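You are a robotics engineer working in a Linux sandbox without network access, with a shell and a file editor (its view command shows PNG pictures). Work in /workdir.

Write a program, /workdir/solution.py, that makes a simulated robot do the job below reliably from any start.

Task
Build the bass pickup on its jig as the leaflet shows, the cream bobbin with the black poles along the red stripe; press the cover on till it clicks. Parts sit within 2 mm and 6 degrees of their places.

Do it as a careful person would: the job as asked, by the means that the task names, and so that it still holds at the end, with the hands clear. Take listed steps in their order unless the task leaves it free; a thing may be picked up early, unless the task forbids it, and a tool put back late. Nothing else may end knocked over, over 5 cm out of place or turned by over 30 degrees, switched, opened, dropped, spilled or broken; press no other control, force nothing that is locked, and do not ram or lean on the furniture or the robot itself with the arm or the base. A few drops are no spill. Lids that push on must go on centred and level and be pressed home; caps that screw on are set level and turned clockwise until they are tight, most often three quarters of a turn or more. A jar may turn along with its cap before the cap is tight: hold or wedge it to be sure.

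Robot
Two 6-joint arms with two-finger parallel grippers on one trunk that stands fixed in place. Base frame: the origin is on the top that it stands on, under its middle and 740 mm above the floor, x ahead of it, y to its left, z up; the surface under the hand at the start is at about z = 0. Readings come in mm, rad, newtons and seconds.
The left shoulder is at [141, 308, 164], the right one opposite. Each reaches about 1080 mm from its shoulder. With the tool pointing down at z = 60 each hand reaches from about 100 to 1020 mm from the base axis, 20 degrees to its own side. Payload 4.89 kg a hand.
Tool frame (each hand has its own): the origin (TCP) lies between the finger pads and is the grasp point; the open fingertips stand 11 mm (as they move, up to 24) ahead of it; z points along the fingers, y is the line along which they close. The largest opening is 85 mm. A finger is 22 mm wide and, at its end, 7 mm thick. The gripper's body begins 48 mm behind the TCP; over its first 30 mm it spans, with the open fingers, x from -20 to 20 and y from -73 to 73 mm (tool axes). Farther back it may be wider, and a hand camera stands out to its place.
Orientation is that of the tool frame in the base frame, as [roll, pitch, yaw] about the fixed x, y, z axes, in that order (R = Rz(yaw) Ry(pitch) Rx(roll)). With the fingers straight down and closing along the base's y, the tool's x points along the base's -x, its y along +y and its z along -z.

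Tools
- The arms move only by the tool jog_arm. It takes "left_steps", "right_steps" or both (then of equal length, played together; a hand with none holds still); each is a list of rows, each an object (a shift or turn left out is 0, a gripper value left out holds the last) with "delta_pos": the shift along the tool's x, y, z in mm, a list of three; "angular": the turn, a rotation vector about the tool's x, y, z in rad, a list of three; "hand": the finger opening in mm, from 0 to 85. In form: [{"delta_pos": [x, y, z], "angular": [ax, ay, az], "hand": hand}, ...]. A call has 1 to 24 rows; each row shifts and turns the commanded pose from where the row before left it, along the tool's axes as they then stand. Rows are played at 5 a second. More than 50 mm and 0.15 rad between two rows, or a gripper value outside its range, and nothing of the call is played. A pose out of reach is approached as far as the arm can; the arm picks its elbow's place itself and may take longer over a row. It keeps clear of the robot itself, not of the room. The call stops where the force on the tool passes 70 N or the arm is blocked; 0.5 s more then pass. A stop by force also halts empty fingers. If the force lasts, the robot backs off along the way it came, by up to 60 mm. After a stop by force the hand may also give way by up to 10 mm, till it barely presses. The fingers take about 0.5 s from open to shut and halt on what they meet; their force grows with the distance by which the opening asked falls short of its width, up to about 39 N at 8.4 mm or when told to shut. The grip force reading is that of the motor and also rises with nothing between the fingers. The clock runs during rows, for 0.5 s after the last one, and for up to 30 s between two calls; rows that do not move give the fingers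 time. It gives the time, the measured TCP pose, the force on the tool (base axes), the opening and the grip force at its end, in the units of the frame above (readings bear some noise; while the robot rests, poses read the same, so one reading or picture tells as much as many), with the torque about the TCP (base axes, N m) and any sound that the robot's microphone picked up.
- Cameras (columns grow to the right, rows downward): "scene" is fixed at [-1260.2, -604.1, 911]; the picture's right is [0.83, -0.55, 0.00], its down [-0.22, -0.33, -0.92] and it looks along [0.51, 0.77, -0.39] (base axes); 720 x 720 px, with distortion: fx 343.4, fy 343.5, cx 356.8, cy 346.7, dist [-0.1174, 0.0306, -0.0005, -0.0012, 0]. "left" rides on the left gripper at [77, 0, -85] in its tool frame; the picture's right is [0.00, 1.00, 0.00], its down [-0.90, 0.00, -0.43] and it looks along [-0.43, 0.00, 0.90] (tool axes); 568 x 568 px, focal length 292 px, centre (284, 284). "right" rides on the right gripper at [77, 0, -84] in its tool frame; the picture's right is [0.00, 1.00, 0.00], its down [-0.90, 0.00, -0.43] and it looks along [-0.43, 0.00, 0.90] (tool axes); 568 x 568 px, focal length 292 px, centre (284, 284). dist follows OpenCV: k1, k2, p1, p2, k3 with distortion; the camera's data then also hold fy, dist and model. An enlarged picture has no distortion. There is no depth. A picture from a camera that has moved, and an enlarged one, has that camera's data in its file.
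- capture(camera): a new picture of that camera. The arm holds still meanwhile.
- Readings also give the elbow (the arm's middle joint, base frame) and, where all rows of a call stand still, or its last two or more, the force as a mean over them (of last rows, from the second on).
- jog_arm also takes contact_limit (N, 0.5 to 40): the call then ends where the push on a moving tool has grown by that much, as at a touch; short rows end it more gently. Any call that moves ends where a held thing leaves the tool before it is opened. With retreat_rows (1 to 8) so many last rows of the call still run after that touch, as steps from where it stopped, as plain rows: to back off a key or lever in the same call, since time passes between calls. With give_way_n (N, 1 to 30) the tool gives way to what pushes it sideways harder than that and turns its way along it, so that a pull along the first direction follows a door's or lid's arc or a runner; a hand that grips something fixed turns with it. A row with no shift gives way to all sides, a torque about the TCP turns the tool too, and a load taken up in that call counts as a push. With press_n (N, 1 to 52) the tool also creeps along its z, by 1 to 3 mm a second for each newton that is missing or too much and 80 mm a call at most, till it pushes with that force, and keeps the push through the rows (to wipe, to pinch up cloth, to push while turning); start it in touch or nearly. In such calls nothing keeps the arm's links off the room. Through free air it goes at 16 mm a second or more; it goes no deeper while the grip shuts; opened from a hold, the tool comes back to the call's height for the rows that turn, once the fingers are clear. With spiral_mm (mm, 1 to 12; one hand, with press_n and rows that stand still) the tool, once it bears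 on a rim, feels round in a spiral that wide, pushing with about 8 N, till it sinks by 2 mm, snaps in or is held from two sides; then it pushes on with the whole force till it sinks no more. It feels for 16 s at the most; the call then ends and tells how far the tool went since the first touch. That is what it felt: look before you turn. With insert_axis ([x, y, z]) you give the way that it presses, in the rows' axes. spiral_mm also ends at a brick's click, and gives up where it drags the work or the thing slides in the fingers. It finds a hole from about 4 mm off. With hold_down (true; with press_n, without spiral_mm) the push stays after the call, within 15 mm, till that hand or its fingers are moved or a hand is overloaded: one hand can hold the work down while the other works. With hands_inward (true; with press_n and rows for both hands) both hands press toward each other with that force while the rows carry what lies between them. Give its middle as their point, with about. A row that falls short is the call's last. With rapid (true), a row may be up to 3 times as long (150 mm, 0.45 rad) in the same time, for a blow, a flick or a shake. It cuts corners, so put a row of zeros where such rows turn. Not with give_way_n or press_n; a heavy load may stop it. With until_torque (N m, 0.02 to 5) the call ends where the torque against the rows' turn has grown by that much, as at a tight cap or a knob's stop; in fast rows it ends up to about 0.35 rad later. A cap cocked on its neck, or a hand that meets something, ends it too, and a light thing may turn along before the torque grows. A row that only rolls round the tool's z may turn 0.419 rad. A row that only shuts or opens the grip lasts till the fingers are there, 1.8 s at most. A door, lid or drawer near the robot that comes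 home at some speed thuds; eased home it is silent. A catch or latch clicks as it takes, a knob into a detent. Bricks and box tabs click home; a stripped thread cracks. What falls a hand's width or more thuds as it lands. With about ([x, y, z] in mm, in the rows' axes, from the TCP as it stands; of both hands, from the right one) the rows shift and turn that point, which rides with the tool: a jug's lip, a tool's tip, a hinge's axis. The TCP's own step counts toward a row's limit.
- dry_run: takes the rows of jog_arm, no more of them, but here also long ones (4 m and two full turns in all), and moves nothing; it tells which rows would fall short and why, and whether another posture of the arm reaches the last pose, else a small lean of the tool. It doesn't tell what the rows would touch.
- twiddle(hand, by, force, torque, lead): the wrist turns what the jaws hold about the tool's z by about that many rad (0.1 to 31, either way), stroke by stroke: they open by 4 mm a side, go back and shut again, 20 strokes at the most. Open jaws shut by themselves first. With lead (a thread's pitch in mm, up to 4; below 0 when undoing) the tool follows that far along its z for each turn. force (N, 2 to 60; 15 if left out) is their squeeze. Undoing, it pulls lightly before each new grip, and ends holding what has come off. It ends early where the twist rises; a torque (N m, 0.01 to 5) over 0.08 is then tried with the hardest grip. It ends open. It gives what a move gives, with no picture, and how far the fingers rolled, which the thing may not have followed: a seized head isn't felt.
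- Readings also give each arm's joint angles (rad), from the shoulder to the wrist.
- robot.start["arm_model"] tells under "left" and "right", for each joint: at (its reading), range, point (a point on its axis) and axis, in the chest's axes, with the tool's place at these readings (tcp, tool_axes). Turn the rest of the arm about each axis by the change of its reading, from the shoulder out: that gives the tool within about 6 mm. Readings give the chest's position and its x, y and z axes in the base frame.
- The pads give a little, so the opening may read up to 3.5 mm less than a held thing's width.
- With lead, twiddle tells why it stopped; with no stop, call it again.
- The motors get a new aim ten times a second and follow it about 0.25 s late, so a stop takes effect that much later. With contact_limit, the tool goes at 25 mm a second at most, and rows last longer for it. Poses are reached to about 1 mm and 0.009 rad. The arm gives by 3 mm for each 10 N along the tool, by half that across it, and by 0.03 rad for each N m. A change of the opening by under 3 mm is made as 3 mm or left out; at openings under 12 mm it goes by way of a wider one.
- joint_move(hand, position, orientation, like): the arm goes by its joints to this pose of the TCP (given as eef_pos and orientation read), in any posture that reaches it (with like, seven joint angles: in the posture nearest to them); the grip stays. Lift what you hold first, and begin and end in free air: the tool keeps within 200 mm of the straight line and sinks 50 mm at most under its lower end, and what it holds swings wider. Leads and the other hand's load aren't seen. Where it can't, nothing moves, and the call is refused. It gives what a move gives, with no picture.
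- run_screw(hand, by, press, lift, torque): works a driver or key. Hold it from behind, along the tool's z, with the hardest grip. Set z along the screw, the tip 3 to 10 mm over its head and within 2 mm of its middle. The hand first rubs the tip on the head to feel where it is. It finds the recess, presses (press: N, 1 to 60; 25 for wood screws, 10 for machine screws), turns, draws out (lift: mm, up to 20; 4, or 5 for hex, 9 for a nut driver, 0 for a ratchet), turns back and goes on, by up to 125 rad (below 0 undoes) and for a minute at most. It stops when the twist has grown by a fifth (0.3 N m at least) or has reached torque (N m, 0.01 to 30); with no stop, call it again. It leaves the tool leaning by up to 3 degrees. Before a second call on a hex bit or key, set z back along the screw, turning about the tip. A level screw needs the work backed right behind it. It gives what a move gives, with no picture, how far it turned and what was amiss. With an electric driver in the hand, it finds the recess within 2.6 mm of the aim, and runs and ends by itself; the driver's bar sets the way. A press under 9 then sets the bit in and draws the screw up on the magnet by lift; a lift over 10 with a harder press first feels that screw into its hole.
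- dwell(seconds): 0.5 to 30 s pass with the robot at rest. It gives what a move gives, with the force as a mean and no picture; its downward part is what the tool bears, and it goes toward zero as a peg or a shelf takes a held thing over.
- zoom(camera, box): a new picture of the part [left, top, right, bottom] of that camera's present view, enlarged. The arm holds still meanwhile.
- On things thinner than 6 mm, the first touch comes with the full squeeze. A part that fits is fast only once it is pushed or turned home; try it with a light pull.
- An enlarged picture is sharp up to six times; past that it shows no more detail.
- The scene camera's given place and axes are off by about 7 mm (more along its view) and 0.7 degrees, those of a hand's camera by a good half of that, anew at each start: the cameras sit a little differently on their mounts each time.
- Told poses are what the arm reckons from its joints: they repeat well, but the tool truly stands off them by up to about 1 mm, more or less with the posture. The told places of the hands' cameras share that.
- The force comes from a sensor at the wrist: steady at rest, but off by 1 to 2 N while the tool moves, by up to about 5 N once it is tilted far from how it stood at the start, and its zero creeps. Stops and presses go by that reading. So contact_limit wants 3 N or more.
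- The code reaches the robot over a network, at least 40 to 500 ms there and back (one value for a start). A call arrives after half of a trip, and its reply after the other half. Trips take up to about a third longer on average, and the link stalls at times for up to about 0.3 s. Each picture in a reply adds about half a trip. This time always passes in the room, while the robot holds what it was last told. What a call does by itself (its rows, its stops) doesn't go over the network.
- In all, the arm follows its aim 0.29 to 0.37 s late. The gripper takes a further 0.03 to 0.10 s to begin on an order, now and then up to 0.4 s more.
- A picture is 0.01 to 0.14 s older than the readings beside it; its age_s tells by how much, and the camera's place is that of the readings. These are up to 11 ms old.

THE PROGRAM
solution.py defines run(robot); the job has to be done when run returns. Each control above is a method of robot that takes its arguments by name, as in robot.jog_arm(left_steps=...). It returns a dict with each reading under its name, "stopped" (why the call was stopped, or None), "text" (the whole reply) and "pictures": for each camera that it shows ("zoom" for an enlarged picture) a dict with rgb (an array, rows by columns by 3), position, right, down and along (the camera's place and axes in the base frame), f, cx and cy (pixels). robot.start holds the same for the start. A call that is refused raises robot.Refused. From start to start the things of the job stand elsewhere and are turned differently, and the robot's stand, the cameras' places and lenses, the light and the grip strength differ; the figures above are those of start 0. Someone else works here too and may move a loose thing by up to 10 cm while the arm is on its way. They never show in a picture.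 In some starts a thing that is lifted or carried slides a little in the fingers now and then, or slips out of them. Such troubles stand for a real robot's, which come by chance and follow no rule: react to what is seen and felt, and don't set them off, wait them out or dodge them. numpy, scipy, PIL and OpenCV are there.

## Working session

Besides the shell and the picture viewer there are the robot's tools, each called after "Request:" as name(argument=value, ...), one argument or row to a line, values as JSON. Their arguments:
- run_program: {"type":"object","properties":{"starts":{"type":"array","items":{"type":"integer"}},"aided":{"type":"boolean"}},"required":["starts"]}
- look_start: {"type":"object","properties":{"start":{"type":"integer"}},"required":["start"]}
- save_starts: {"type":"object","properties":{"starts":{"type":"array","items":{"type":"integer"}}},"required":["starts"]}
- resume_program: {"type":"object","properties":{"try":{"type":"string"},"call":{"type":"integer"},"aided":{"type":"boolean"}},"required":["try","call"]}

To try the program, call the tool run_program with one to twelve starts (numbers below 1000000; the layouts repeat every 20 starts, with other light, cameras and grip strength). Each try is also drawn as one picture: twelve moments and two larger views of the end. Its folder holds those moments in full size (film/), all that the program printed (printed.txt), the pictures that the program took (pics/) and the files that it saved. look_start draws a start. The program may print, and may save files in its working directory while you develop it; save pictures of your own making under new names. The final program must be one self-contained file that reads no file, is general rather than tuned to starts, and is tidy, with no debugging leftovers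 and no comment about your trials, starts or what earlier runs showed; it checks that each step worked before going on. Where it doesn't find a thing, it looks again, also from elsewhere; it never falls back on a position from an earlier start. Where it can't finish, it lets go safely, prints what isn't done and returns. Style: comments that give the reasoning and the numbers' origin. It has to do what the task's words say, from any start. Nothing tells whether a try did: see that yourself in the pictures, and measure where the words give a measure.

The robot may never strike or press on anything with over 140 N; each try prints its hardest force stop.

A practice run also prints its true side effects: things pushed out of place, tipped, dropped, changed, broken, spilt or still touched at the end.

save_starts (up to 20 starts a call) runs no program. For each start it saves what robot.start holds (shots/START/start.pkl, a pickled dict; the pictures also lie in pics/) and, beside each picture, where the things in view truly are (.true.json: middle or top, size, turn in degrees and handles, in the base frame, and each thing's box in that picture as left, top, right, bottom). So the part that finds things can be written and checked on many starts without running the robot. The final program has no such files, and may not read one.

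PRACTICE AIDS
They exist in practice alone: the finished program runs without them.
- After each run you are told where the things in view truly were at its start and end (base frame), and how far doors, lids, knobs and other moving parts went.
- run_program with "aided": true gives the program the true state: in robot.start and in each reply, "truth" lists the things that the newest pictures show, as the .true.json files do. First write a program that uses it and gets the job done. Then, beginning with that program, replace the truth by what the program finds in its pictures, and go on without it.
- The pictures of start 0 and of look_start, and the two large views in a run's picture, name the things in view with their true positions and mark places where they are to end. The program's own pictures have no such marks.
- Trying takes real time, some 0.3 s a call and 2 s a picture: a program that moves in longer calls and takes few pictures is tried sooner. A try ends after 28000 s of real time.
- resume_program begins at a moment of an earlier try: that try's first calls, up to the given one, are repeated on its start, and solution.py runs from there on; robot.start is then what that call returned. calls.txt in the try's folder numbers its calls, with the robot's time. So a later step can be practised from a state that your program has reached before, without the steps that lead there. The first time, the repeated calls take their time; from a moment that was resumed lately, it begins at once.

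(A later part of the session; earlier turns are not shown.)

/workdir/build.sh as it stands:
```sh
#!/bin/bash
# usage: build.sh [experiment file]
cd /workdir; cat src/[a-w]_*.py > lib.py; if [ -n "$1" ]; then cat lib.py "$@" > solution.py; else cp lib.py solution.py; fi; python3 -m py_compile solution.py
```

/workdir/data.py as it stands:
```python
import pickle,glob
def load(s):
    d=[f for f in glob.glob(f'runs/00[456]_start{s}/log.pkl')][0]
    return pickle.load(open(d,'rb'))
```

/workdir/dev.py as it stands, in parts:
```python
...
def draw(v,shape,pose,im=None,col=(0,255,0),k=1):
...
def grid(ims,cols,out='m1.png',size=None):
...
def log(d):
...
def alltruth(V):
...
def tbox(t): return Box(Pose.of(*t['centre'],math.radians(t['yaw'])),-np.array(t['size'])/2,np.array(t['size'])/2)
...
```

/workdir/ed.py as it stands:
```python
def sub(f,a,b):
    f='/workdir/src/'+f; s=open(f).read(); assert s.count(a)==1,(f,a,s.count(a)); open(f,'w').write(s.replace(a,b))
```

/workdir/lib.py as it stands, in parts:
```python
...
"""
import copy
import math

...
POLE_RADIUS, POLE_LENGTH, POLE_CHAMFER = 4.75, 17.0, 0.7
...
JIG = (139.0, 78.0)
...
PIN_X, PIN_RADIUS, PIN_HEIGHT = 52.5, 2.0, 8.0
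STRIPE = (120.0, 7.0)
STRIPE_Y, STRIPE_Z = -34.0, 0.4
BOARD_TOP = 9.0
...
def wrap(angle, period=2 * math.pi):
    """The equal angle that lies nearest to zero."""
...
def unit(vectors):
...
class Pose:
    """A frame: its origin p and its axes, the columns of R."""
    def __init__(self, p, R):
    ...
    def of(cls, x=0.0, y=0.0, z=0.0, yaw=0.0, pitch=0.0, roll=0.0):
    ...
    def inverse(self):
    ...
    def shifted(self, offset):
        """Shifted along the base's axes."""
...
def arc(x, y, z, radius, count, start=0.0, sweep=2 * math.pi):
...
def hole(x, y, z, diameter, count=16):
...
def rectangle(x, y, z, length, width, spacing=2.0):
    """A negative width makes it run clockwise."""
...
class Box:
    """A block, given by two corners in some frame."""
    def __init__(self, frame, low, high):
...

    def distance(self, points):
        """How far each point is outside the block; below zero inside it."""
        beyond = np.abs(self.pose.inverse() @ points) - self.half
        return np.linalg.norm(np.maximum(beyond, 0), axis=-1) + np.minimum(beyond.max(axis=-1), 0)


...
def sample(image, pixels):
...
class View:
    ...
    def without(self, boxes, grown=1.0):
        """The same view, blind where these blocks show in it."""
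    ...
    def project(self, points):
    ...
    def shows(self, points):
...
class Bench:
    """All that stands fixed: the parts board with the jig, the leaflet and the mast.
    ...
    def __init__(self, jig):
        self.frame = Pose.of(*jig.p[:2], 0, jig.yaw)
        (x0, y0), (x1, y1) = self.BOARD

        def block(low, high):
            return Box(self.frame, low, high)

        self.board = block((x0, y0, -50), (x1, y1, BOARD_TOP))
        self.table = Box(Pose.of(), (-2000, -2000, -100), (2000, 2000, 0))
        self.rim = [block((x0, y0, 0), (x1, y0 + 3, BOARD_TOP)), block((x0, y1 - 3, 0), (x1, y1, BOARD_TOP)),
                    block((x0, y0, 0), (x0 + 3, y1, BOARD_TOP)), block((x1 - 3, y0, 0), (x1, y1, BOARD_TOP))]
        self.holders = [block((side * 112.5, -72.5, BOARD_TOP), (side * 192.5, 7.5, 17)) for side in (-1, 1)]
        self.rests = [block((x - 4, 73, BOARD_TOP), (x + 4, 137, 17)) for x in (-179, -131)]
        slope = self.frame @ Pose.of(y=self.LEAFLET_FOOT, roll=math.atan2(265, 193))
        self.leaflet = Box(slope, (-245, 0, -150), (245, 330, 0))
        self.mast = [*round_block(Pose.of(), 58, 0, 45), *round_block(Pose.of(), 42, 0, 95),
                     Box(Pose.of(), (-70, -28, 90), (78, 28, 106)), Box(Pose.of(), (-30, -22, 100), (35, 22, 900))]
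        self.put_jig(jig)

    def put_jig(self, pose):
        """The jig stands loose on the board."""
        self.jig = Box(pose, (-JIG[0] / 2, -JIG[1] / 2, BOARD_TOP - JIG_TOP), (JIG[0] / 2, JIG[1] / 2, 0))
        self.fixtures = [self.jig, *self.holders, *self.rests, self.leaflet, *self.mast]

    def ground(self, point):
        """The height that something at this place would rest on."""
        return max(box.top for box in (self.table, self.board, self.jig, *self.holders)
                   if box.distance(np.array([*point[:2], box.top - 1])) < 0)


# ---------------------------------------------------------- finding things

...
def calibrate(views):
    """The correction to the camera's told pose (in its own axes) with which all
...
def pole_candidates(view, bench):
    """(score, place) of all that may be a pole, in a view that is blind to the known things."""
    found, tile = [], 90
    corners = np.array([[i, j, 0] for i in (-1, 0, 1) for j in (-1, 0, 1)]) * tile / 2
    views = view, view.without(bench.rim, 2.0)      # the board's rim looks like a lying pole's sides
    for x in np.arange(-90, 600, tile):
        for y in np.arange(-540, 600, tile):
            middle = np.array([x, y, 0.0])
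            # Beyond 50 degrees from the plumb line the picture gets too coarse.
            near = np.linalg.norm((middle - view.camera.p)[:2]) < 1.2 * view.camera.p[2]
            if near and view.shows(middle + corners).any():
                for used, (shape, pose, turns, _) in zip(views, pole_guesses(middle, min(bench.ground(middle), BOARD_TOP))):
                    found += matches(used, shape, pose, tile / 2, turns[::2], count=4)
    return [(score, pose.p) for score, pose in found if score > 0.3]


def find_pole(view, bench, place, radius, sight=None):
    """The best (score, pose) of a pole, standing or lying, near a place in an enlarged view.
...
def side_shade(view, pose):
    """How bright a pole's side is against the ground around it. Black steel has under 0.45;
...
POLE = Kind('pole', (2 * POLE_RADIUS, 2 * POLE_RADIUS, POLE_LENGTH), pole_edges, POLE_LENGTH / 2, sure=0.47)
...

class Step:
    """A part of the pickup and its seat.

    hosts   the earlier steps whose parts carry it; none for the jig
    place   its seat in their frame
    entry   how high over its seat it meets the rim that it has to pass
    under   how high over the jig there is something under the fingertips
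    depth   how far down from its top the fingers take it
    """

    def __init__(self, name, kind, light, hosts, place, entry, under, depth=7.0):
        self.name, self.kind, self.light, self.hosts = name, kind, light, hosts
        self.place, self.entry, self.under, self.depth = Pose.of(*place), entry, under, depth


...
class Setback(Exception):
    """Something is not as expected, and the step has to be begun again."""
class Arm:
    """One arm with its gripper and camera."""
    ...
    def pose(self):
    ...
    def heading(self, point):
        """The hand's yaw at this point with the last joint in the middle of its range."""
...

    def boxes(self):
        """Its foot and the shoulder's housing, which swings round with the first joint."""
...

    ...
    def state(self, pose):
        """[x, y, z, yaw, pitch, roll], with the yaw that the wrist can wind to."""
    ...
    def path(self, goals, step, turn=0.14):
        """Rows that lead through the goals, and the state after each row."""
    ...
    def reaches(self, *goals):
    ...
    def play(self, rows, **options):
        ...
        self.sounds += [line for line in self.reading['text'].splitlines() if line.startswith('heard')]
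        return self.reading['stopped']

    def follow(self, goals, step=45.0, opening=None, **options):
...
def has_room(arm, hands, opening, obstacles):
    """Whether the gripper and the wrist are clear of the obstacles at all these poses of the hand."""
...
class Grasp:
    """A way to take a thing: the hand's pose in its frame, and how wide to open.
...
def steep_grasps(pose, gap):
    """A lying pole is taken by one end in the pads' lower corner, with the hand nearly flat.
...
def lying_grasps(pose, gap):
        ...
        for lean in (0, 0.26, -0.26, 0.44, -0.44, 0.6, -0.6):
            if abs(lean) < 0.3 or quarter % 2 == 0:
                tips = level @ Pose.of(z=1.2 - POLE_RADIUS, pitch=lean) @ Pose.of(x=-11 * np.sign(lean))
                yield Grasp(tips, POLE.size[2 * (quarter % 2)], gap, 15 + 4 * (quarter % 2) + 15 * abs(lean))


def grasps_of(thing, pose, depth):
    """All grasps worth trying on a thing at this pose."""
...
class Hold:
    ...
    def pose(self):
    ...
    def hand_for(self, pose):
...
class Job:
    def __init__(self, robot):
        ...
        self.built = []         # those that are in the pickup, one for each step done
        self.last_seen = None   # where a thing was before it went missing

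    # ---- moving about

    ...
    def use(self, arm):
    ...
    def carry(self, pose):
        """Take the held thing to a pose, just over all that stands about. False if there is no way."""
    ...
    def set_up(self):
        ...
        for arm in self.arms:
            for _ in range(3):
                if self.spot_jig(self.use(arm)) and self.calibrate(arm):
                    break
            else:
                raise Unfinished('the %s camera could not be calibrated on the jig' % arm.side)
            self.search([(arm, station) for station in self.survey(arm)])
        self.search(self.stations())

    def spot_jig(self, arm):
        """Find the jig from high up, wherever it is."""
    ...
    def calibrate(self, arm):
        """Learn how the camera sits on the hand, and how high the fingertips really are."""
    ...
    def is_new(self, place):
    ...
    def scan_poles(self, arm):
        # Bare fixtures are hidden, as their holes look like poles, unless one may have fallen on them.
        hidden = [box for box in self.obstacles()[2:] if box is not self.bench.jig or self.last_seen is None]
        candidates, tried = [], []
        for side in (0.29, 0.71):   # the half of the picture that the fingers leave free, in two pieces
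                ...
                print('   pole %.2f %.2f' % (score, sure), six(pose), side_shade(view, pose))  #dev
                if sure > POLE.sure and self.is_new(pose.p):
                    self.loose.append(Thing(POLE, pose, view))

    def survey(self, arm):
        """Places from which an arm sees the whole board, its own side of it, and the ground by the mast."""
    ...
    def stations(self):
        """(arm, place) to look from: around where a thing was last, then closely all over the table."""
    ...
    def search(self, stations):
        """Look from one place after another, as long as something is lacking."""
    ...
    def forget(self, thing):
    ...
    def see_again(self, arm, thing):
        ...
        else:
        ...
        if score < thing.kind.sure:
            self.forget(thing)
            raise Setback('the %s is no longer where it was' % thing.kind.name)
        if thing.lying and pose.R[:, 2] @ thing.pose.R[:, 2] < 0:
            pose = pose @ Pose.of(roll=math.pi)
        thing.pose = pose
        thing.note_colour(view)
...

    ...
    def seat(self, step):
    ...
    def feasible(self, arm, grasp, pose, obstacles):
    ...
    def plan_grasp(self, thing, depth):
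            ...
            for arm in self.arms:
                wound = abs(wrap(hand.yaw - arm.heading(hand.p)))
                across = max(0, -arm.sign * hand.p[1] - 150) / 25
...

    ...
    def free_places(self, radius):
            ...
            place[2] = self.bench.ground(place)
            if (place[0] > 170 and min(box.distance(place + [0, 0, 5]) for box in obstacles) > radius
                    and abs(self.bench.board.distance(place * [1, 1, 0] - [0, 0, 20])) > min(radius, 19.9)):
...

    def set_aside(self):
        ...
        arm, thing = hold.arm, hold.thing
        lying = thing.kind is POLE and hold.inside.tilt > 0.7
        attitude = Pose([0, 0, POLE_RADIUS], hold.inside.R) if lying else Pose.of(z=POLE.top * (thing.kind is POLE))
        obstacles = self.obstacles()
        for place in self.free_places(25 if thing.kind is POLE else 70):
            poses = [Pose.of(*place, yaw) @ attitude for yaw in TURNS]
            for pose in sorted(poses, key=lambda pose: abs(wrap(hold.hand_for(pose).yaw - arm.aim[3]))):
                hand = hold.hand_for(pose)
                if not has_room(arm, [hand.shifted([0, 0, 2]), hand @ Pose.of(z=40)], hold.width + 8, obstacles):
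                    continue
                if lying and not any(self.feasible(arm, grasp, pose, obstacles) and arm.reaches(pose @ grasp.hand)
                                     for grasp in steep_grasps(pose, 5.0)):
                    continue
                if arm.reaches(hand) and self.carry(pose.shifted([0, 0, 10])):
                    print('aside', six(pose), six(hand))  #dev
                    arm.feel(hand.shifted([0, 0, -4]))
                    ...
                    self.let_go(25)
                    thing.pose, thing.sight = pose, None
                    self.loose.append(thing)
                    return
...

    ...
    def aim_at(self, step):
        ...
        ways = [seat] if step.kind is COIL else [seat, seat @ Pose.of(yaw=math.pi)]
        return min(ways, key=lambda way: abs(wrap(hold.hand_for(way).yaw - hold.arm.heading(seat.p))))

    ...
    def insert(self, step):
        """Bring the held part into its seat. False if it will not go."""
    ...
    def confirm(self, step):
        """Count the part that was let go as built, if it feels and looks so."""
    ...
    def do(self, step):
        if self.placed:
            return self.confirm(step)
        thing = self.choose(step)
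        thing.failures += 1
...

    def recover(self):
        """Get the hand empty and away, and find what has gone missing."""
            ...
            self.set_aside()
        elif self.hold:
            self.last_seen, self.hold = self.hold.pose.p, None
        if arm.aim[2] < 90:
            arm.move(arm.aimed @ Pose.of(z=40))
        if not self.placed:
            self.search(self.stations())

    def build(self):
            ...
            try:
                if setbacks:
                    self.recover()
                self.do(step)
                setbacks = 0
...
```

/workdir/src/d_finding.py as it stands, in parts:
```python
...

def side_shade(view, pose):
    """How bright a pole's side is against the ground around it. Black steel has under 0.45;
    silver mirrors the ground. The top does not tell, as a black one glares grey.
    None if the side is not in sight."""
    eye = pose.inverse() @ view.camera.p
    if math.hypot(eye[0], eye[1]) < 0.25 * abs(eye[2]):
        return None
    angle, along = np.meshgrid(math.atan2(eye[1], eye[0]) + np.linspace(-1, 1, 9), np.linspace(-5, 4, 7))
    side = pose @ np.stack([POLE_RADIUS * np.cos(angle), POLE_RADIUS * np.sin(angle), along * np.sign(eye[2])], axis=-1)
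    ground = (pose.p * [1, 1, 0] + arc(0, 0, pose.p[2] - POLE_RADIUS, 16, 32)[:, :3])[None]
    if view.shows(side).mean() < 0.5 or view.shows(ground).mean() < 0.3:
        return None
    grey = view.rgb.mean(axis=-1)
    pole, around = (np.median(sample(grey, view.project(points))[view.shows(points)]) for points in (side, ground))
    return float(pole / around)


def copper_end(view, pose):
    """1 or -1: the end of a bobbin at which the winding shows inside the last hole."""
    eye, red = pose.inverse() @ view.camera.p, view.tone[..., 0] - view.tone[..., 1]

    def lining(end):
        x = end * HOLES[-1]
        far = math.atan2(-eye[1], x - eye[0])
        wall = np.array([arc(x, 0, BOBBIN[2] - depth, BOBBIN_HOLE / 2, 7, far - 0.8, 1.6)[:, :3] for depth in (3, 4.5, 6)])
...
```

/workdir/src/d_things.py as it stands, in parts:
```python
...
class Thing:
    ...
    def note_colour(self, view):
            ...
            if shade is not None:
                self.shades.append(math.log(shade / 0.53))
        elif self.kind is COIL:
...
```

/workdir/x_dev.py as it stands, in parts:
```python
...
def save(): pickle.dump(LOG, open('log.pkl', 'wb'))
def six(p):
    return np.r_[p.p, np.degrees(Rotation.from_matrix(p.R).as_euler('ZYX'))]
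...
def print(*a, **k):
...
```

View /workdir/m1.png

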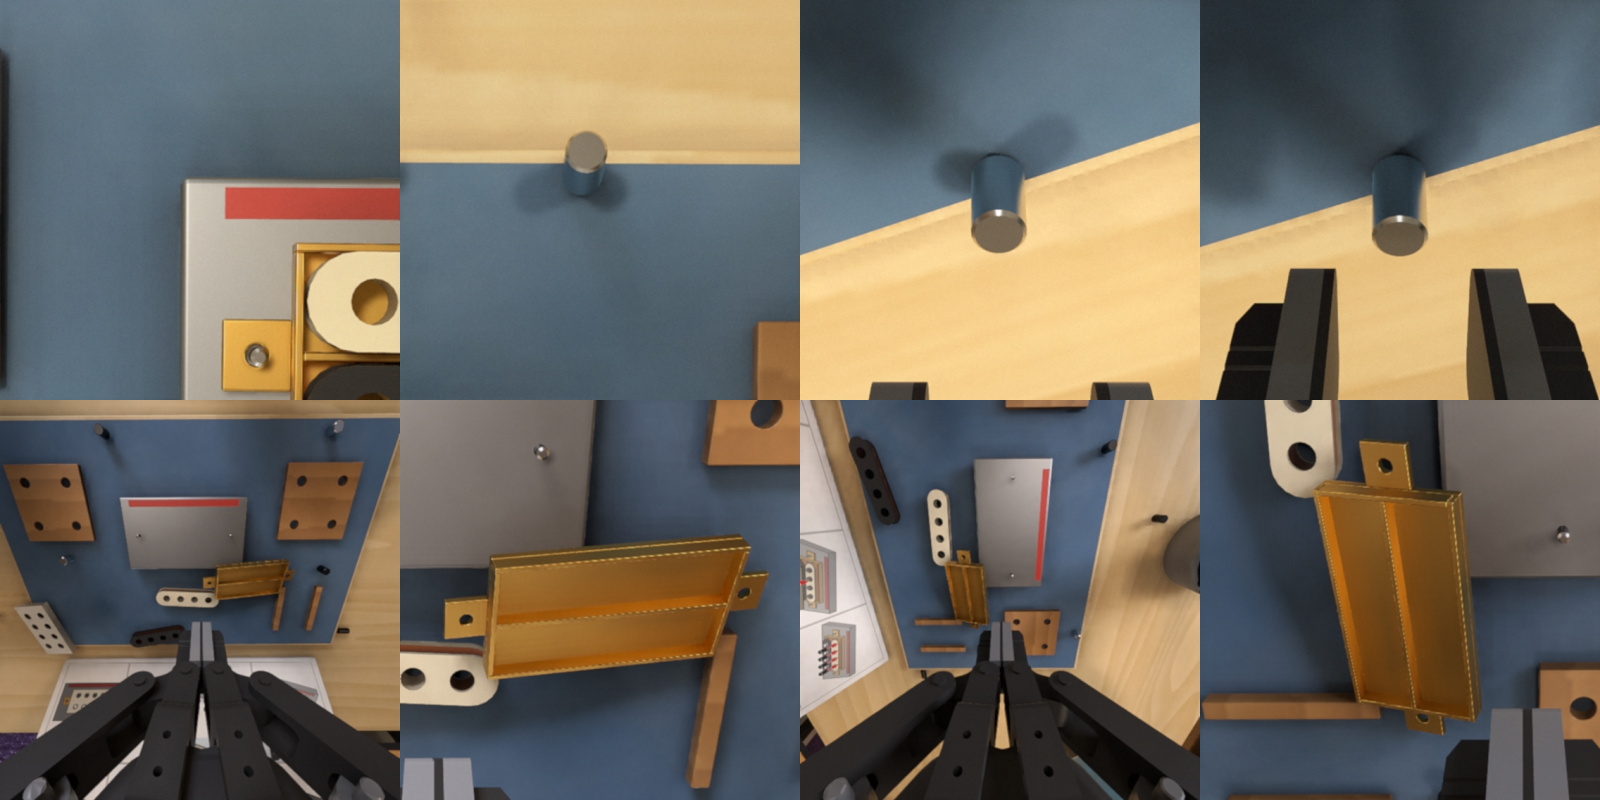

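```bash
cd /workdir && python3 - <<'E'
import pickle
L=pickle.load(open('runs/017_start12/log.pkl','rb')); print([(i,L[i]['call']) for i in (64,65,66,67)])
E
sed -n '215,240p' runs/017_start12/calls.txt | paste - - - - ; head -3 runs/017_start12/calls.txt
cat > t18.py <<'E'
from dev import *
import sys,os
# crops of true poles for colour tests
out=pickle.load(open('crops.pkl','rb')) if os.path.exists('crops.pkl') else {}
for d in sorted(glob.glob('runs/009*')+glob.glob('runs/010*')+glob.glob('runs/01[5-9]*')+glob.glob('runs/0[2-9]*')):
    if d in out or not os.path.exists(d+'/log.pkl'): continue
    V=None; V,I=log(d); out[d]=[]
    for i,v in enumerate(V):
        if not (v.tag in('pole0','pole1') or (v.tag in ('scan','again') and v.f>700)): continue
        T=v.meta['truth'] or (alltruth(V) if d<'runs/011' else [])
        b=Bench(v.jig)
        other=[tbox(t) for t in T if any(k in t['name'] for k in ('bobbin','cover','baseplate'))]
        base=v.without(b.fixtures+other)
        for t in T:
            place=np.array(t['centre'],float)
            if 'pole' in t['name'] and place[2]<30 and v.shows(place):
                s,p=find_pole(base,b,place,4)
                if s>.47 and np.linalg.norm(p.p-place)<3.5: out[d].append((i,p.p,p.R,t['name'][0],v.tag))
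    print(d,len(out[d]),flush=True)
pickle.dump(out,open('crops.pkl','wb'))
E
time python3 t18.py | paste - - - - -
```

```text
[(64, 250), (65, 290), (66, 292), (67, 301)]
215 368.1 s dry_run	216 368.6 s dry_run	217 369.0 s dry_run	218 369.5 s dry_run
219 370.0 s dry_run	220 370.5 s dry_run	221 370.9 s dry_run	222 371.4 s dry_run
223 371.9 s dry_run	224 372.4 s dry_run	225 372.9 s dry_run	226 373.4 s dry_run
227 373.9 s dry_run	228 374.4 s dry_run	229 374.8 s dry_run	230 375.3 s dry_run
231 375.7 s dry_run	232 376.2 s dry_run	233 376.6 s dry_run	234 377.1 s dry_run
235 377.6 s dry_run	236 378.1 s dry_run	237 378.5 s dry_run	238 379.0 s dry_run
239 379.4 s dry_run	240 379.9 s dry_run		
1 3.5 s jog_arm
2 6.7 s jog_arm
3 10.2 s jog_arm
runs/009_start21 13	runs/009_start22 27	runs/009_start29 17	runs/009_start33 41	runs/010_start20 25
runs/010_start23 31	runs/010_start30 20	runs/010_start31 21	runs/010_start32 13	runs/010_start34 36
runs/010_start35 17	runs/010_start37 16	runs/015_start0 22	runs/015_start6 26	runs/016_start0 35
runs/016_start6 35	runs/017_start0 39	runs/017_start12 43	runs/017_start3 65	
real	3m33.392s
user	3m28.525s
sys	0m2.057s
```

```bash
cd /workdir && cat > t19.py <<'E'
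from dev import *
C=pickle.load(open('crops.pkl','rb'))
def mirror(view,pose):
    eye=pose.inverse()@view.camera.p
    if math.hypot(eye[0],eye[1])<0.25*abs(eye[2]): return None
    angle,along=np.meshgrid(math.atan2(eye[1],eye[0])+np.linspace(-0.8,0.8,9),np.linspace(-5,4,7))
    normal=np.stack([np.cos(angle),np.sin(angle),0*angle],axis=-1)
    side=pose@(POLE_RADIUS*normal+np.multiply.outer(along*np.sign(eye[2]),[0,0,1]))
    normal=normal@pose.R.T
    ray=unit(side-view.camera.p); ray=ray-2*(ray*normal).sum(-1,keepdims=True)*normal
    z=pose.p[2]-POLE_LENGTH/2
    ground=side+ray*(z-side[...,2:])/ray[...,2:]
    ok=view.shows(side)&view.shows(ground)
    if ok.mean()<.4: return None
    grey=view.rgb.mean(-1)
    return float(np.median((sample(grey,view.project(side))/sample(grey,view.project(ground)))[ok]))
def chamfer(view,pose):
    eye=pose.inverse()@view.camera.p
    ring=pose@arc(0,0,np.sign(eye[2])*8.15,4.4,24)[None,:,:3]; top=pose@arc(0,0,np.sign(eye[2])*8.5,2,12)[None,:,:3]
    grey=view.rgb.mean(-1)
    return float(np.percentile(sample(grey,view.project(ring)),50)),float(np.median(sample(grey,view.project(top))))
rows=[]
for d in C:
    V=None; V,I=log(d)
    for i,p,R,c,tag in C[d]:
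        v=V[i]; pose=Pose(p,R); lying=abs(R[2,2])<.7
        a=side_shade(v,pose); m=None if lying else mirror(v,pose)
        rows.append((d,i,c,lying,a,m,*chamfer(v,pose),tag,p,R))
pickle.dump(rows,open('col.pkl','wb'))
for lying in (0,1):
  for c in 'bs':
    for k,n in ((4,'old'),(5,'mirror'),(6,'chamfer'),(7,'top')):
        A=[r[k] for r in rows if r[2]==c and r[3]==lying and r[k] is not None]
        if A: print(lying,c,n,len(A),np.percentile(A,[0,1,5,50,95,99,100]))
E
time python3 t19.py
cat > x_e5.py <<'E'

def run(robot):
    arm = Arm(robot_start(robot), 'right')
E
sed -n '286,302p' runs/017_start12/calls.txt | paste - - - - -
```

```text
0 b old 212 [0.14 0.15 0.16 0.26 0.39 0.43 0.51]
0 b mirror 206 [0.15 0.16 0.16 0.31 0.49 0.54 0.55]
0 b chamfer 250 [ 15.19  15.99  18.89  29.04  70.47 121.47 139.  ]
0 b top 250 [  5.02   6.6   12.22  40.14 122.74 137.79 145.89]
0 s old 204 [0.37 0.44 0.55 0.78 0.88 0.96 1.04]
0 s mirror 203 [0.78 0.78 0.8  0.91 1.04 1.13 1.24]
0 s chamfer 239 [ 70.22  73.54  82.71 120.05 168.02 224.34 238.23]
0 s top 239 [ 31.6   40.61  65.58 120.66 254.68 254.84 255.  ]
1 b old 34 [0.12 0.14 0.18 0.21 0.37 0.67 0.82]
1 b chamfer 34 [ 12.32  13.09  15.19  32.82  75.77 108.74 123.95]
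1 b top 34 [  5.71   6.33   8.64  33.38  93.65 132.76 138.91]
1 s old 19 [0.84 0.84 0.84 1.06 1.48 2.35 2.56]
1 s chamfer 19 [ 43.2   43.87  46.58  86.82 126.6  135.49 137.71]
1 s top 19 [ 37.03  37.97  41.74  88.61 119.91 124.92 126.18]
286 422.3 s dry_run	287 422.8 s dry_run	288 423.2 s dry_run	289 426.3 s jog_arm	290 426.8 s zoom
291 429.0 s jog_arm	292 429.5 s zoom	293 431.4 s jog_arm	294 434.8 s jog_arm	295 436.1 s jog_arm
296 437.6 s jog_arm	297 439.0 s jog_arm	298 440.6 s jog_arm	299 441.1 s dry_run	300 444.0 s jog_arm
301 444.4 s zoom	302 445.6 s zoom			
real	0m22.486s
user	0m19.787s
sys	0m2.353s
```

```bash
cd /workdir && cat > solution.py <<'E'
def short(r): print([l for l in r['text'].split('\n') if not l.startswith(('left', 'chest'))])
def run(robot):
    short(robot.start)
    short(robot.dry_run(right_steps=[{'delta_pos': [0, 0, 60]}]))
    short(robot.dry_run(right_steps=[{'delta_pos': [0, 0, 38]}]))
    short(robot.jog_arm(right_steps=[{'delta_pos': [0, 0, 38]}, {}, {}]))
    short(robot.jog_arm(right_steps=[{}, {}]))
    short(robot.dry_run(right_steps=[{'delta_pos': [0, 0, 10]}]))
    short(robot.jog_arm(right_steps=[{'delta_pos': [0, 0, 10]}, {}, {}]))
    short(robot.jog_arm(right_steps=[{'delta_pos': [0, 0, -48]}, {}, {}]))
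E
cat > t20.py <<'E'
from dev import *
R_=pickle.load(open('col.pkl','rb'))
A=sorted([r for r in R_ if r[2]=='b' and r[3] and r[4]],key=lambda r:-r[4])[:3]+sorted([r for r in R_ if r[2]=='b' and r[5]],key=lambda r:-r[5])[:3]
ims=[]
for r in A:
    V=None; V=log(r[0])[0]; v=V[r[1]]; pose=Pose(r[9],r[10])
    ims.append(draw(v,pole_edges,pose)); print(r[0],r[1],r[4],r[5])
grid(ims,6,size=280)
E
python3 t20.py
```

```text
runs/017_start12 111 0.8167428374290466 None
runs/017_start3 115 0.38029929995536804 None
runs/017_start3 113 0.35997405648231506 None
runs/009_start22 40 0.41177934408187866 0.5458441376686096
runs/010_start34 42 0.37796929478645325 0.5441074967384338
runs/010_start34 40 0.3774937391281128 0.5378696322441101
```

Request:
resume_program(
  try="017_start12",
  call=289,
)

```text
start 12: the program ran to its end; ended at 434 s after 7 calls; force stops 0; side effects: none; picture: runs/018_start12/film.png
truly, at the start (base frame, mm): brass baseplate middle [360.0, 125.0, 22.0], turned -90.0 degrees; cream wound bobbin middle [340.0, -30.0, 16.0], turned -93.0 degrees; black pole piece middle [404.0, 212.0, 5.0], turned 179.0 degrees; black wound bobbin middle [405.0, -78.0, 16.0], turned 101.0 degrees; silver pole piece middle [373.0, -324.0, 9.0], turned -132.0 degrees; pickup cover middle [394.0, -246.0, 12.0], turned -170.0 degrees; leaflet middle [555.0, -30.0, 133.0], turned -90.0 degrees; drum tension gauge middle [810.0, 160.0, 112.0], turned -90.0 degrees; drum key middle [779.0, 299.0, 66.0], turned -70.0 degrees; board wiper middle [800.0, -100.0, 75.0], turned -10.0 degrees; blue parts board middle [285.0, -30.0, 9.0], turned -90.0 degrees; pickup jig middle [255.0, -30.0, 23.0], turned -90.0 degrees
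truly, at the end (base frame, mm): brass baseplate middle [255.0, -30.0, 34.0], turned -90.0 degrees; cream wound bobbin middle [244.0, -30.0, 39.0], turned -90.0 degrees; black pole piece middle [404.0, 212.0, 5.0], turned 179.0 degrees; black wound bobbin middle [267.0, -29.0, 39.0], turned -90.0 degrees; silver pole piece middle [285.0, -182.0, 18.0], turned -32.0 degrees; silver pole piece middle [225.0, -300.0, 9.0], turned 84.0 degrees; silver pole piece middle [373.0, -324.0, 9.0], turned -132.0 degrees; pickup cover middle [394.0, -246.0, 12.0], turned -170.0 degrees; pickup jig middle [255.0, -30.0, 23.0], turned -90.0 degrees; blue parts board middle [285.0, -30.0, 9.0], turned -90.0 degrees; leaflet middle [555.0, -30.0, 133.0], turned -90.0 degrees
['clock: 426.3', 'right_eef_pos: [241.0, -299.4, 93.2]', 'right_orientation: [3.14, -0.258, -3.136]', 'right_force: [-0.3, -0.1, 0.7]', 'right_mean force: [0.14, -0.19, 0.21]', 'right_moment: [0.01, -0.06, 0.0]', 'right_opening: 17.9', 'right_finger_force: 0.0', 'right_joint angles: [-0.056, -0.513, 0.0, 2.566, 1.796, 1.585, -0.059]', 'right_elbow: [-147.9, -401.1, 533.9]', "right joints allow a turn about the tool's z of: [2.967, -2.967]", 'head pan, tilt: [-0.188, 1.121]']
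['every row is in reach']
['every row is in reach']
['clock: 428.9', 'right_eef_pos: [232.0, -299.7, 56.4]', 'right_orientation: [3.14, -0.26, 3.138]', 'right_force: [0.2, -0.3, 0.8]', 'right_mean force: [0.55, -0.28, 0.04]', 'right_moment: [0.02, -0.01, 0.0]', 'right_opening: 17.9', 'right_finger_force: 0.1', 'right_joint angles: [-0.061, -0.461, 0.0, 2.655, 1.934, 1.585, -0.056]', 'right_elbow: [-128.0, -400.9, 544.8]', "right joints allow a turn about the tool's z of: [2.967, -2.967]", 'head pan, tilt: [-0.188, 1.121]']
['clock: 430.3', 'right_eef_pos: [231.9, -299.6, 56.5]', 'right_orientation: [3.14, -0.26, 3.138]', 'right_force: [0.0, -0.4, 1.0]', 'right_mean force: [0.1, -0.26, 0.93]', 'right_moment: [0.05, -0.03, 0.0]', 'right_opening: 17.9', 'right_finger_force: 0.1', 'right_joint angles: [-0.061, -0.461, 0.0, 2.655, 1.934, 1.585, -0.056]', 'right_elbow: [-128.0, -400.9, 544.8]', "right joints allow a turn about the tool's z of: [2.967, -2.967]", 'head pan, tilt: [-0.188, 1.121]']
['every row is in reach']
['clock: 432.5', 'right_eef_pos: [228.5, -300.2, 46.9]', 'right_orientation: [3.14, -0.26, 3.138]', 'right_force: [-0.3, -0.5, 0.7]', 'right_mean force: [-0.14, -0.25, 0.57]', 'right_moment: [0.06, -0.07, 0.0]', 'right_opening: 17.9', 'right_finger_force: 0.0', 'right_joint angles: [-0.065, -0.445, 0.0, 2.679, 1.974, 1.585, -0.059]', 'right_elbow: [-122.0, -401.1, 548.0]', "right joints allow a turn about the tool's z of: [2.967, -2.967]", 'head pan, tilt: [-0.188, 1.121]']
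['clock: 434.1', 'right_eef_pos: [241.2, -299.3, 93.3]', 'right_orientation: [3.14, -0.26, 3.138]', 'right_force: [-0.2, -0.2, 0.5]', 'right_mean force: [-0.8, -0.05, 1.56]', 'right_moment: [0.02, -0.05, -0.01]', 'right_opening: 17.9', 'right_finger_force: 0.1', 'right_joint angles: [-0.058, -0.511, 0.0, 2.564, 1.794, 1.583, -0.052]', 'right_elbow: [-147.0, -400.9, 535.0]', "right joints allow a turn about the tool's z of: [2.967, -2.967]", 'head pan, tilt: [-0.188, 1.121]']
```

View /workdir/m1.png

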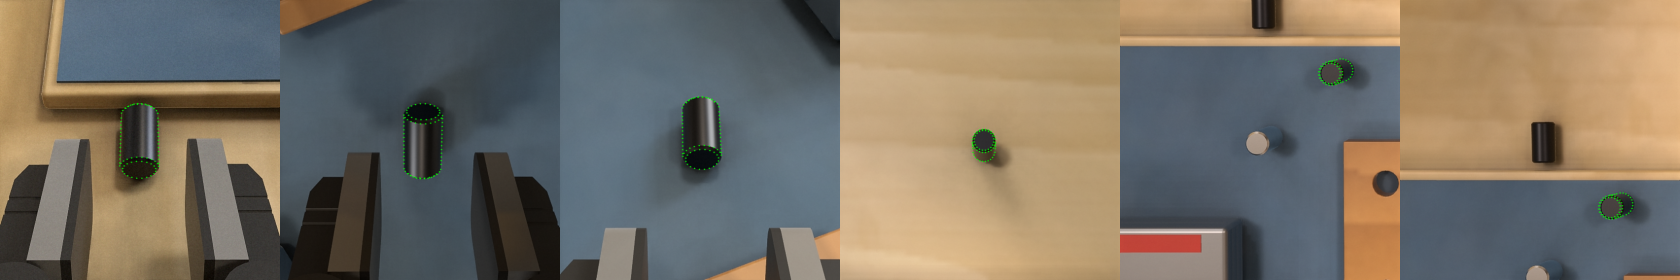

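```bash
cd /workdir && cat > solution.py <<'E'
def short(r): print([l for l in r['text'].split('\n') if not l.startswith(('left', 'chest', 'head', 'right_force', 'right_mo', 'right_fin'))])
def run(robot):
    short(robot.start)
    short(robot.dry_run(right_steps=[{'delta_pos': [0, 0, 10]}]))
    short(robot.jog_arm(right_steps=[{'delta_pos': [0, 0, 10]}, {}, {}]))
    short(robot.jog_arm(right_steps=[{'delta_pos': [0, 0, -48]}, {}, {}]))
E
```

```text
(no output)
```

Request:
resume_program(
  try="017_start12",
  call=291,
)

```text
start 12: the program ran to its end; ended at 433 s after 3 calls; force stops 0; side effects: none; picture: runs/019_start12/film.png
truly, at the start (base frame, mm): brass baseplate middle [360.0, 125.0, 22.0], turned -90.0 degrees; cream wound bobbin middle [340.0, -30.0, 16.0], turned -93.0 degrees; black pole piece middle [404.0, 212.0, 5.0], turned 179.0 degrees; black wound bobbin middle [405.0, -78.0, 16.0], turned 101.0 degrees; silver pole piece middle [373.0, -324.0, 9.0], turned -132.0 degrees; pickup cover middle [394.0, -246.0, 12.0], turned -170.0 degrees; leaflet middle [555.0, -30.0, 133.0], turned -90.0 degrees; drum tension gauge middle [810.0, 160.0, 112.0], turned -90.0 degrees; drum key middle [779.0, 299.0, 66.0], turned -70.0 degrees; board wiper middle [800.0, -100.0, 75.0], turned -10.0 degrees; blue parts board middle [285.0, -30.0, 9.0], turned -90.0 degrees; pickup jig middle [255.0, -30.0, 23.0], turned -90.0 degrees
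truly, at the end (base frame, mm): brass baseplate middle [255.0, -30.0, 34.0], turned -90.0 degrees; cream wound bobbin middle [244.0, -30.0, 39.0], turned -90.0 degrees; black pole piece middle [404.0, 212.0, 5.0], turned 179.0 degrees; black pole piece middle [156.0, -110.0, 18.0], turned 52.0 degrees; black wound bobbin middle [267.0, -29.0, 39.0], turned -90.0 degrees; silver pole piece middle [285.0, -182.0, 18.0], turned -32.0 degrees; silver pole piece middle [225.0, -300.0, 9.0], turned 84.0 degrees; silver pole piece middle [373.0, -324.0, 9.0], turned -132.0 degrees; pickup cover middle [394.0, -246.0, 12.0], turned -170.0 degrees; pickup jig middle [255.0, -30.0, 23.0], turned -90.0 degrees; blue parts board middle [285.0, -30.0, 9.0], turned -90.0 degrees; leaflet middle [555.0, -30.0, 133.0], turned -90.0 degrees
['clock: 429.0', 'right_eef_pos: [233.3, -302.0, 61.8]', 'right_orientation: [3.142, -0.264, 2.803]', 'right_opening: 17.9', 'right_joint angles: [-0.164, -0.529, 0.0, 2.665, 1.876, 1.525, 0.168]', 'right_elbow: [-149.9, -377.8, 531.2]', "right hand out of reach, approached as far as the arm can: row 3 (row 3: the arm would meet the robot's body; short by 6.0 mm and 0.052 rad)", "right joints allow a turn about the tool's z of: [2.793, -0.175]"]
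["right hand would fall short: row 1 (row 1: the arm would meet the robot's body; short by 10.0 mm and 0.0 rad; no clear posture reaches the last pose from here; it does with the tool turned by [-0.244, 0.087, 0.07] rad about the base axes)"]
['clock: 430.8', 'right_eef_pos: [233.1, -302.1, 61.8]', 'right_orientation: [3.142, -0.262, 2.805]', 'right_opening: 17.9', 'right_joint angles: [-0.166, -0.531, 0.0, 2.665, 1.876, 1.525, 0.166]', 'right_elbow: [-151.0, -378.0, 531.1]', "right hand out of reach, approached as far as the arm can: row 1 (row 1: the arm would meet the robot's body; short by 10.0 mm and 0.0 rad)", "right joints allow a turn about the tool's z of: [2.793, -0.175]"]
['clock: 432.4', 'right_eef_pos: [244.6, -306.2, 108.3]', 'right_orientation: [3.142, -0.262, 2.805]', 'right_mean force: [-0.92, -0.11, 1.32]', 'right_opening: 17.9', 'right_joint angles: [-0.175, -0.585, 0.0, 2.55, 1.705, 1.529, 0.157]', 'right_elbow: [-170.0, -371.9, 518.0]', "right joints allow a turn about the tool's z of: [2.793, -3.142]"]
```

```bash
cd /workdir && python3 - <<'E'
from ed import sub
s=open('src/d_finding.py').read()
a=s.index('def side_shade'); b=s.index('def copper_end')
s=s[:a]+'''def side_shade(view, pose):
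    """How bright a pole's side is against the ground. Silver mirrors it at over 0.75, black steel
    at under 0.55; the top does not tell, as a black one glares grey. None if the side is not in sight."""
    eye = pose.inverse() @ view.camera.p
    if math.hypot(eye[0], eye[1]) < 0.25 * abs(eye[2]):
        return None
    angle, along = np.meshgrid(math.atan2(eye[1], eye[0]) + np.linspace(-0.8, 0.8, 9), np.linspace(-5, 4, 7))
    normals = np.stack([np.cos(angle), np.sin(angle), 0 * angle], axis=-1) @ pose.R.T
    side = pose.p + POLE_RADIUS * normals + np.multiply.outer(along * np.sign(eye[2]), pose.R[:, 2])
    if pose.tilt < 0.8:
        # The very spots that it mirrors: by the board's edge the ground is light on one side and dark on the other.
        rays = side - view.camera.p
        rays -= 2 * (rays * normals).sum(axis=-1, keepdims=True) * normals
        ground, share = side + rays * (pose.p[2] - POLE_LENGTH / 2 - side[..., 2:]) / rays[..., 2:], 50
    else:
        # A lying one mirrors the lamps along its back, so its darker parts count.
        ground, share = (pose.p + arc(0, 0, -POLE_RADIUS, 16, 32)[:, :3])[None], 25
    if view.shows(side).mean() < 0.5 or view.shows(ground).mean() < 0.4:
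        return None
    pole, around = (sample(view.rgb.mean(axis=-1), view.project(points))[view.shows(points)] for points in (side, ground))
    return float(np.percentile(pole, share) / np.median(around))


'''+s[b:]
open('src/d_finding.py','w').write(s)
sub('d_things.py','shade / 0.53','shade / 0.65')
E
./build.sh x_dev.py; python3 t19.py | grep old; python3 - <<'E'
import sys; sys.path.insert(0,'/workdir')
from dev import *
V,I=log('017_start0'); ims=[]
for i in (11,18,19):
    v=V[i]; b=Bench(v.jig)
    E=np.vstack([hole(s*152.5+dx,-32.5+dy,17,10.5,24) for s in(-1,1) for dx in(-22,22) for dy in (-22,22)]+[rectangle(s*152.5,-32.5,17,80,80) for s in(-1,1)]+[rectangle(0,0,29,*JIG)])
    ims.append(draw(v,E,b.frame))
grid(ims,3)
E
```

```text
0 b old 206 [0.13 0.14 0.15 0.3  0.49 0.53 0.54]
0 s old 203 [0.68 0.76 0.79 0.91 1.08 1.17 1.25]
1 b old 34 [0.09 0.09 0.12 0.16 0.31 0.52 0.62]
1 s old 19 [0.73 0.73 0.73 0.93 1.41 2.17 2.36]
```

View /workdir/m1.png

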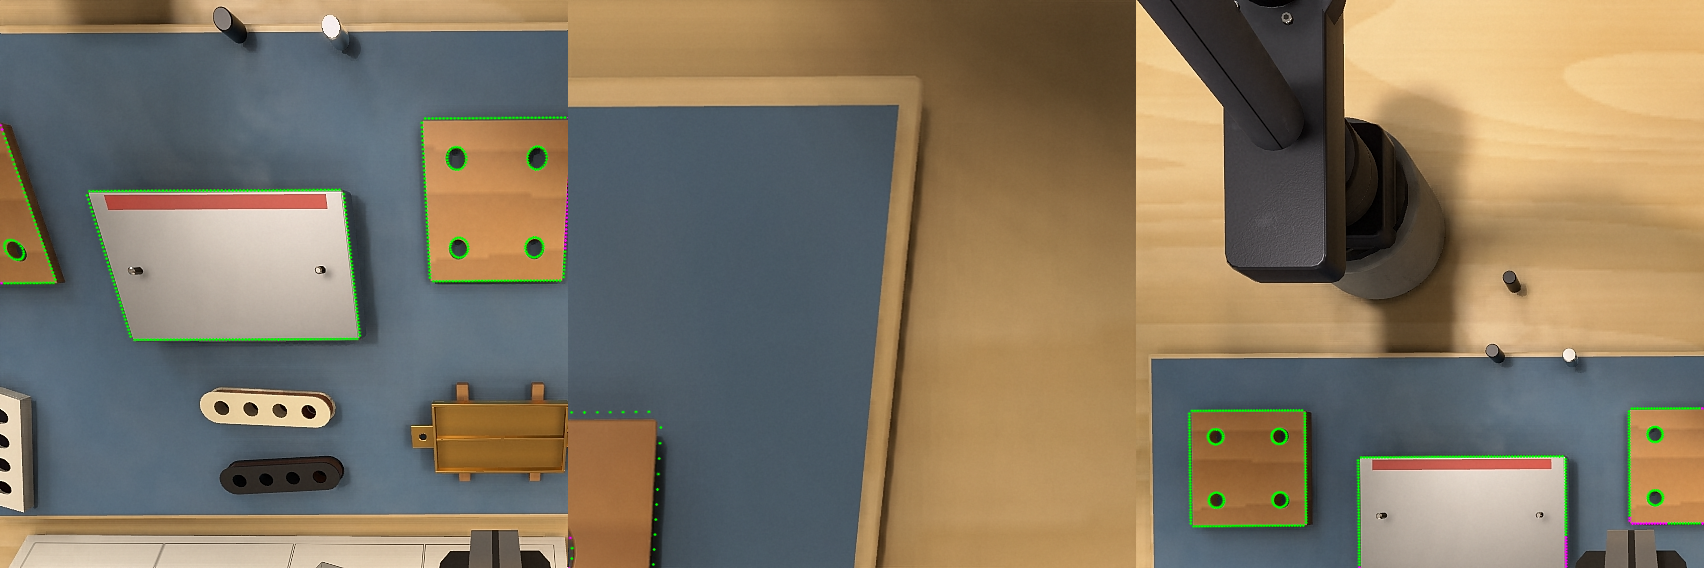

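```bash
cd /workdir && python3 - <<'E'
from ed import sub
sub('d_things.py','shade / 0.65','shade / 0.63')
sub('d_finding.py','Silver mirrors it at over 0.75, black steel','Silver mirrors it at 0.7 or more, black steel')
sub('b_geometry.py','''    def distance(self, points):''','''    def sides(self):
        """Its four upright faces, as thin blocks."""
        x, y, z = self.half
        return [Box(self.pose, (i * x, j * y, -z), (-j * x, i * y, z)) for i in (-1, 1) for j in (-1, 1)]

    def distance(self, points):''')
sub('d_bench.py','''        self.rim = [block((x0, y0, 0), (x1, y0 + 3, BOARD_TOP)), block((x0, y1 - 3, 0), (x1, y1, BOARD_TOP)),
                    block((x0, y0, 0), (x0 + 3, y1, BOARD_TOP)), block((x1 - 3, y0, 0), (x1, y1, BOARD_TOP))]
''','''        self.rim = block((x0 + 1.5, y0 + 1.5, 0), (x1 - 1.5, y1 - 1.5, BOARD_TOP)).sides()
''')
sub('d_finding.py','view.without(bench.rim, 2.0)','view.without(bench.rim, 3.0)')
sub('d_bench.py','''        self.fixtures = [self.jig, *self.holders, *self.rests, self.leaflet, *self.mast]
''','''        self.fixtures = [self.jig, *self.holders, *self.rests, self.leaflet, *self.mast]
        # What of them has edges like a pole's: all but the bare tops, on which one may have been dropped.
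        self.clutter = [*self.rests, self.leaflet, *self.mast, *self.jig.sides(),
                        Box(pose, (-STRIPE[0] / 2, STRIPE_Y - STRIPE[1] / 2, 0), (STRIPE[0] / 2, STRIPE_Y + STRIPE[1] / 2, 0)),
                        *(Box(pose, (x - 2, -2, 0), (x + 2, 2, PIN_HEIGHT)) for x in (-PIN_X, PIN_X))]
        for holder in self.holders:
            self.clutter += holder.sides() + [Box(holder.pose, (x - 5, y - 5, 3), (x + 5, y + 5, 4))
                                              for x in (-22, 22) for y in (-22, 22)]
''')
sub('g_job.py','''        # Bare fixtures are hidden, as their holes look like poles, unless one may have fallen on them.
        hidden = [box for box in self.obstacles()[2:] if box is not self.bench.jig or self.last_seen is None]
''','''        hidden = self.bench.clutter + [box for thing in self.loose + self.built + self.arms for box in thing.boxes()]
''')
sub('g_job.py','''                if sure > POLE.sure and self.is_new(pose.p):
''','''                # Where a closer look has once found nothing, it takes more to be believed.
                doubt = 0.15 * any(np.linalg.norm((pose.p - old)[:2]) < 12 for old in self.vacant)
                if sure > POLE.sure + doubt and self.is_new(pose.p):
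''')
sub('g_job.py','''        self.last_seen = None   # where a thing was before it went missing
''','''        self.last_seen = None   # where a thing was before it went missing
        self.vacant = []        # places where a thing was expected and was not
''')
sub('g_job.py','''            self.forget(thing)
            raise Setback('the %s is no longer where it was' % thing.kind.name)
        if thing.lying and pose.R[:, 2] @ thing.pose.R[:, 2] < 0:
''','''            self.forget(thing)
            self.vacant.append(thing.pose.p)
            raise Setback('the %s is no longer where it was' % thing.kind.name)
        if thing.lying and pose.R[:, 2] @ thing.pose.R[:, 2] < 0:      # the end by which it is to be taken stays the same
''')
sub('g_job.py','''                    thing.pose, thing.sight = pose, None
''','''                    # A standing pole has no front, and is always given the base's axes.
                    thing.pose, thing.sight = Pose.of(*pose.p) if standing else pose, None
''')
sub('g_job.py','''        lying = thing.kind is POLE and hold.inside.tilt > 0.7
        attitude = Pose([0, 0, POLE_RADIUS], hold.inside.R) if lying else Pose.of(z=POLE.top * (thing.kind is POLE))
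        obstacles = self.obstacles()
''','''        standing = thing.kind is POLE and hold.inside.tilt < 0.7
        attitude = Pose.of(z=POLE.top * standing)
        if thing.kind is POLE and not standing:
            x, y, _ = hold.inside.R[:, 2]
            attitude = Pose([0, 0, POLE_RADIUS], hold.inside.R if abs(y) > 0.7 else Pose.of(pitch=math.copysign(math.pi / 2, x)).R)
        obstacles = self.obstacles()

        def handy(pose):
            plain = [grasp for grasp in grasps_of(thing, pose, DEPTH) if grasp.cost == 0]
            plain.sort(key=lambda grasp: arm.winding(pose @ grasp.hand))
            return any(self.feasible(arm, grasp, pose, obstacles) and arm.reaches(pose @ grasp.hand) for grasp in plain[:2])

''')
sub('g_job.py','''            for pose in sorted(poses, key=lambda pose: abs(wrap(hold.hand_for(pose).yaw - arm.aim[3]))):
                hand = hold.hand_for(pose)
                if not has_room(arm, [hand.shifted([0, 0, 2]), hand @ Pose.of(z=40)], hold.width + 8, obstacles):
                    continue
                if lying and not any(self.feasible(arm, grasp, pose, obstacles) and arm.reaches(pose @ grasp.hand)
                                     for grasp in steep_grasps(pose, 5.0)):
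                    continue
                if arm.reaches(hand) and self.carry(pose.shifted([0, 0, 10])):
''','''            for pose in sorted(poses, key=lambda pose: abs(arm.state(hold.hand_for(pose))[3] - arm.aim[3])):
                hand = hold.hand_for(pose)
                if (has_room(arm, [hand.shifted([0, 0, 2]), hand @ Pose.of(z=40)], hold.width + 8, obstacles)
                        and handy(pose) and arm.reaches(hand) and self.carry(pose.shifted([0, 0, 10]))):
''')
sub('g_job.py','if (place[0] > 170 and min(','if (place[0] > 240 and min(')
sub('g_job.py','wound = abs(wrap(hand.yaw - arm.heading(hand.p)))','wound = arm.winding(hand)')
sub('g_job.py','key=lambda way: abs(wrap(hold.hand_for(way).yaw - hold.arm.heading(seat.p))))','key=lambda way: hold.arm.winding(hold.hand_for(way)))')
sub('e_arm.py','''    def boxes(self):''','''    def winding(self, hand):
        """How far the last joint is from there."""
        return abs(wrap(hand.yaw - self.heading(hand.p)))

    def boxes(self):''')
sub('d_things.py','def __init__(self, name, kind, light, hosts, place, entry, under, depth=7.0):','def __init__(self, name, kind, light, hosts, place, entry, under, depth=DEPTH):')
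sub('d_things.py','''class Step:''','''DEPTH = 7.0     # of a grasp: most of a flat part's side, with 2 mm left under the fingertips


class Step:''')
sub('e_arm.py','''        return self.reading['stopped']
''','''        if 'out of reach' in self.reading['text']:
            self.aim = self.state(self.pose)
            raise Setback('the %s arm did not reach its goal' % self.side)
        return self.reading['stopped']
''')
# a part lost over its seat may have fallen into it
sub('g_job.py','''        elif self.hold:
            self.last_seen, self.hold = self.hold.pose.p, None
''','''        elif self.hold:
            self.last_seen = self.hold.pose.p
            # What slipped out right over its seat may well have fallen into it.
            if np.linalg.norm((self.last_seen - self.seat(step).p)[:2]) < 4:
                self.placed = self.hold.thing
            self.hold = None
''')
sub('g_job.py','def recover(self):','def recover(self, step):')
sub('g_job.py','self.recover()','self.recover(step)')
sub('g_job.py','''        if self.placed:
            return self.confirm(step)
''','''        if self.placed:
            return self.confirm(step)
''')
sub('g_job.py','''            for _ in range(3):
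                if self.spot_jig(self.use(arm)) and self.calibrate(arm):
                    break
            else:''','''            for _ in range(3):
                with contextlib.suppress(Setback):
                    if self.spot_jig(self.use(arm)) and self.calibrate(arm):
                        break
            else:''')
sub('a_head.py','import copy\n','import contextlib\nimport copy\n')
sub('g_job.py','''            self.search([(arm, station) for station in self.survey(arm)])
        self.search(self.stations())
''','''            with contextlib.suppress(Setback):
                self.search([(arm, station) for station in self.survey(arm)])
''')
sub('g_job.py','''                if setbacks:
                    self.recover(step)
''','''                if setbacks or not self.built:
                    self.recover(step)
''')
sub('f_grasps.py','''            if abs(lean) < 0.3 or quarter % 2 == 0:
                tips = level @ Pose.of(z=1.2 - POLE_RADIUS, pitch=lean) @ Pose.of(x=-11 * np.sign(lean))
                yield Grasp(tips, POLE.size[2 * (quarter % 2)], gap, 15 + 4 * (quarter % 2) + 15 * abs(lean))
''','''            # A leaning pad has its lower corner at the pole; an upright one may keep aside from a wall.
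            for aside in [-11 * np.sign(lean)] if lean else (0, -7, 7):
                if abs(lean) < 0.3 or quarter % 2 == 0:
                    tips = level @ Pose.of(z=1.2 - POLE_RADIUS, pitch=lean) @ Pose.of(x=aside)
                    yield Grasp(tips, POLE.size[2 * (quarter % 2)], gap,
                                15 + 4 * (quarter % 2) + 15 * abs(lean) + abs(aside) / 4)
''')
E
sed -i 's/^def six(p):/import warnings; warnings.simplefilter("ignore")\ndef six(p):/' x_dev.py; ./build.sh x_dev.py; python3 -c "
from lib import *
b=Box(Pose.of(),(0,0,0),(4,2,1))
for s in b.sides(): print(s.pose.p,s.half)"
```

```text
[2.  0.  0.5] [2.  0.  0.5]
[0.  1.  0.5] [0.  1.  0.5]
[4.  1.  0.5] [0.  1.  0.5]
[2.  2.  0.5] [2.  0.  0.5]
```

```bash
cd /workdir && python3 - <<'E'
from ed import sub
sub('g_job.py','if setbacks or not self.built:','if setbacks:')
sub('g_job.py','''                self.search([(arm, station) for station in self.survey(arm)])
''','''                self.search([(arm, station) for station in self.survey(arm)])
        with contextlib.suppress(Setback):
            self.search(self.stations())
''')
E
./build.sh x_dev.py
```

```text
(no output)
```

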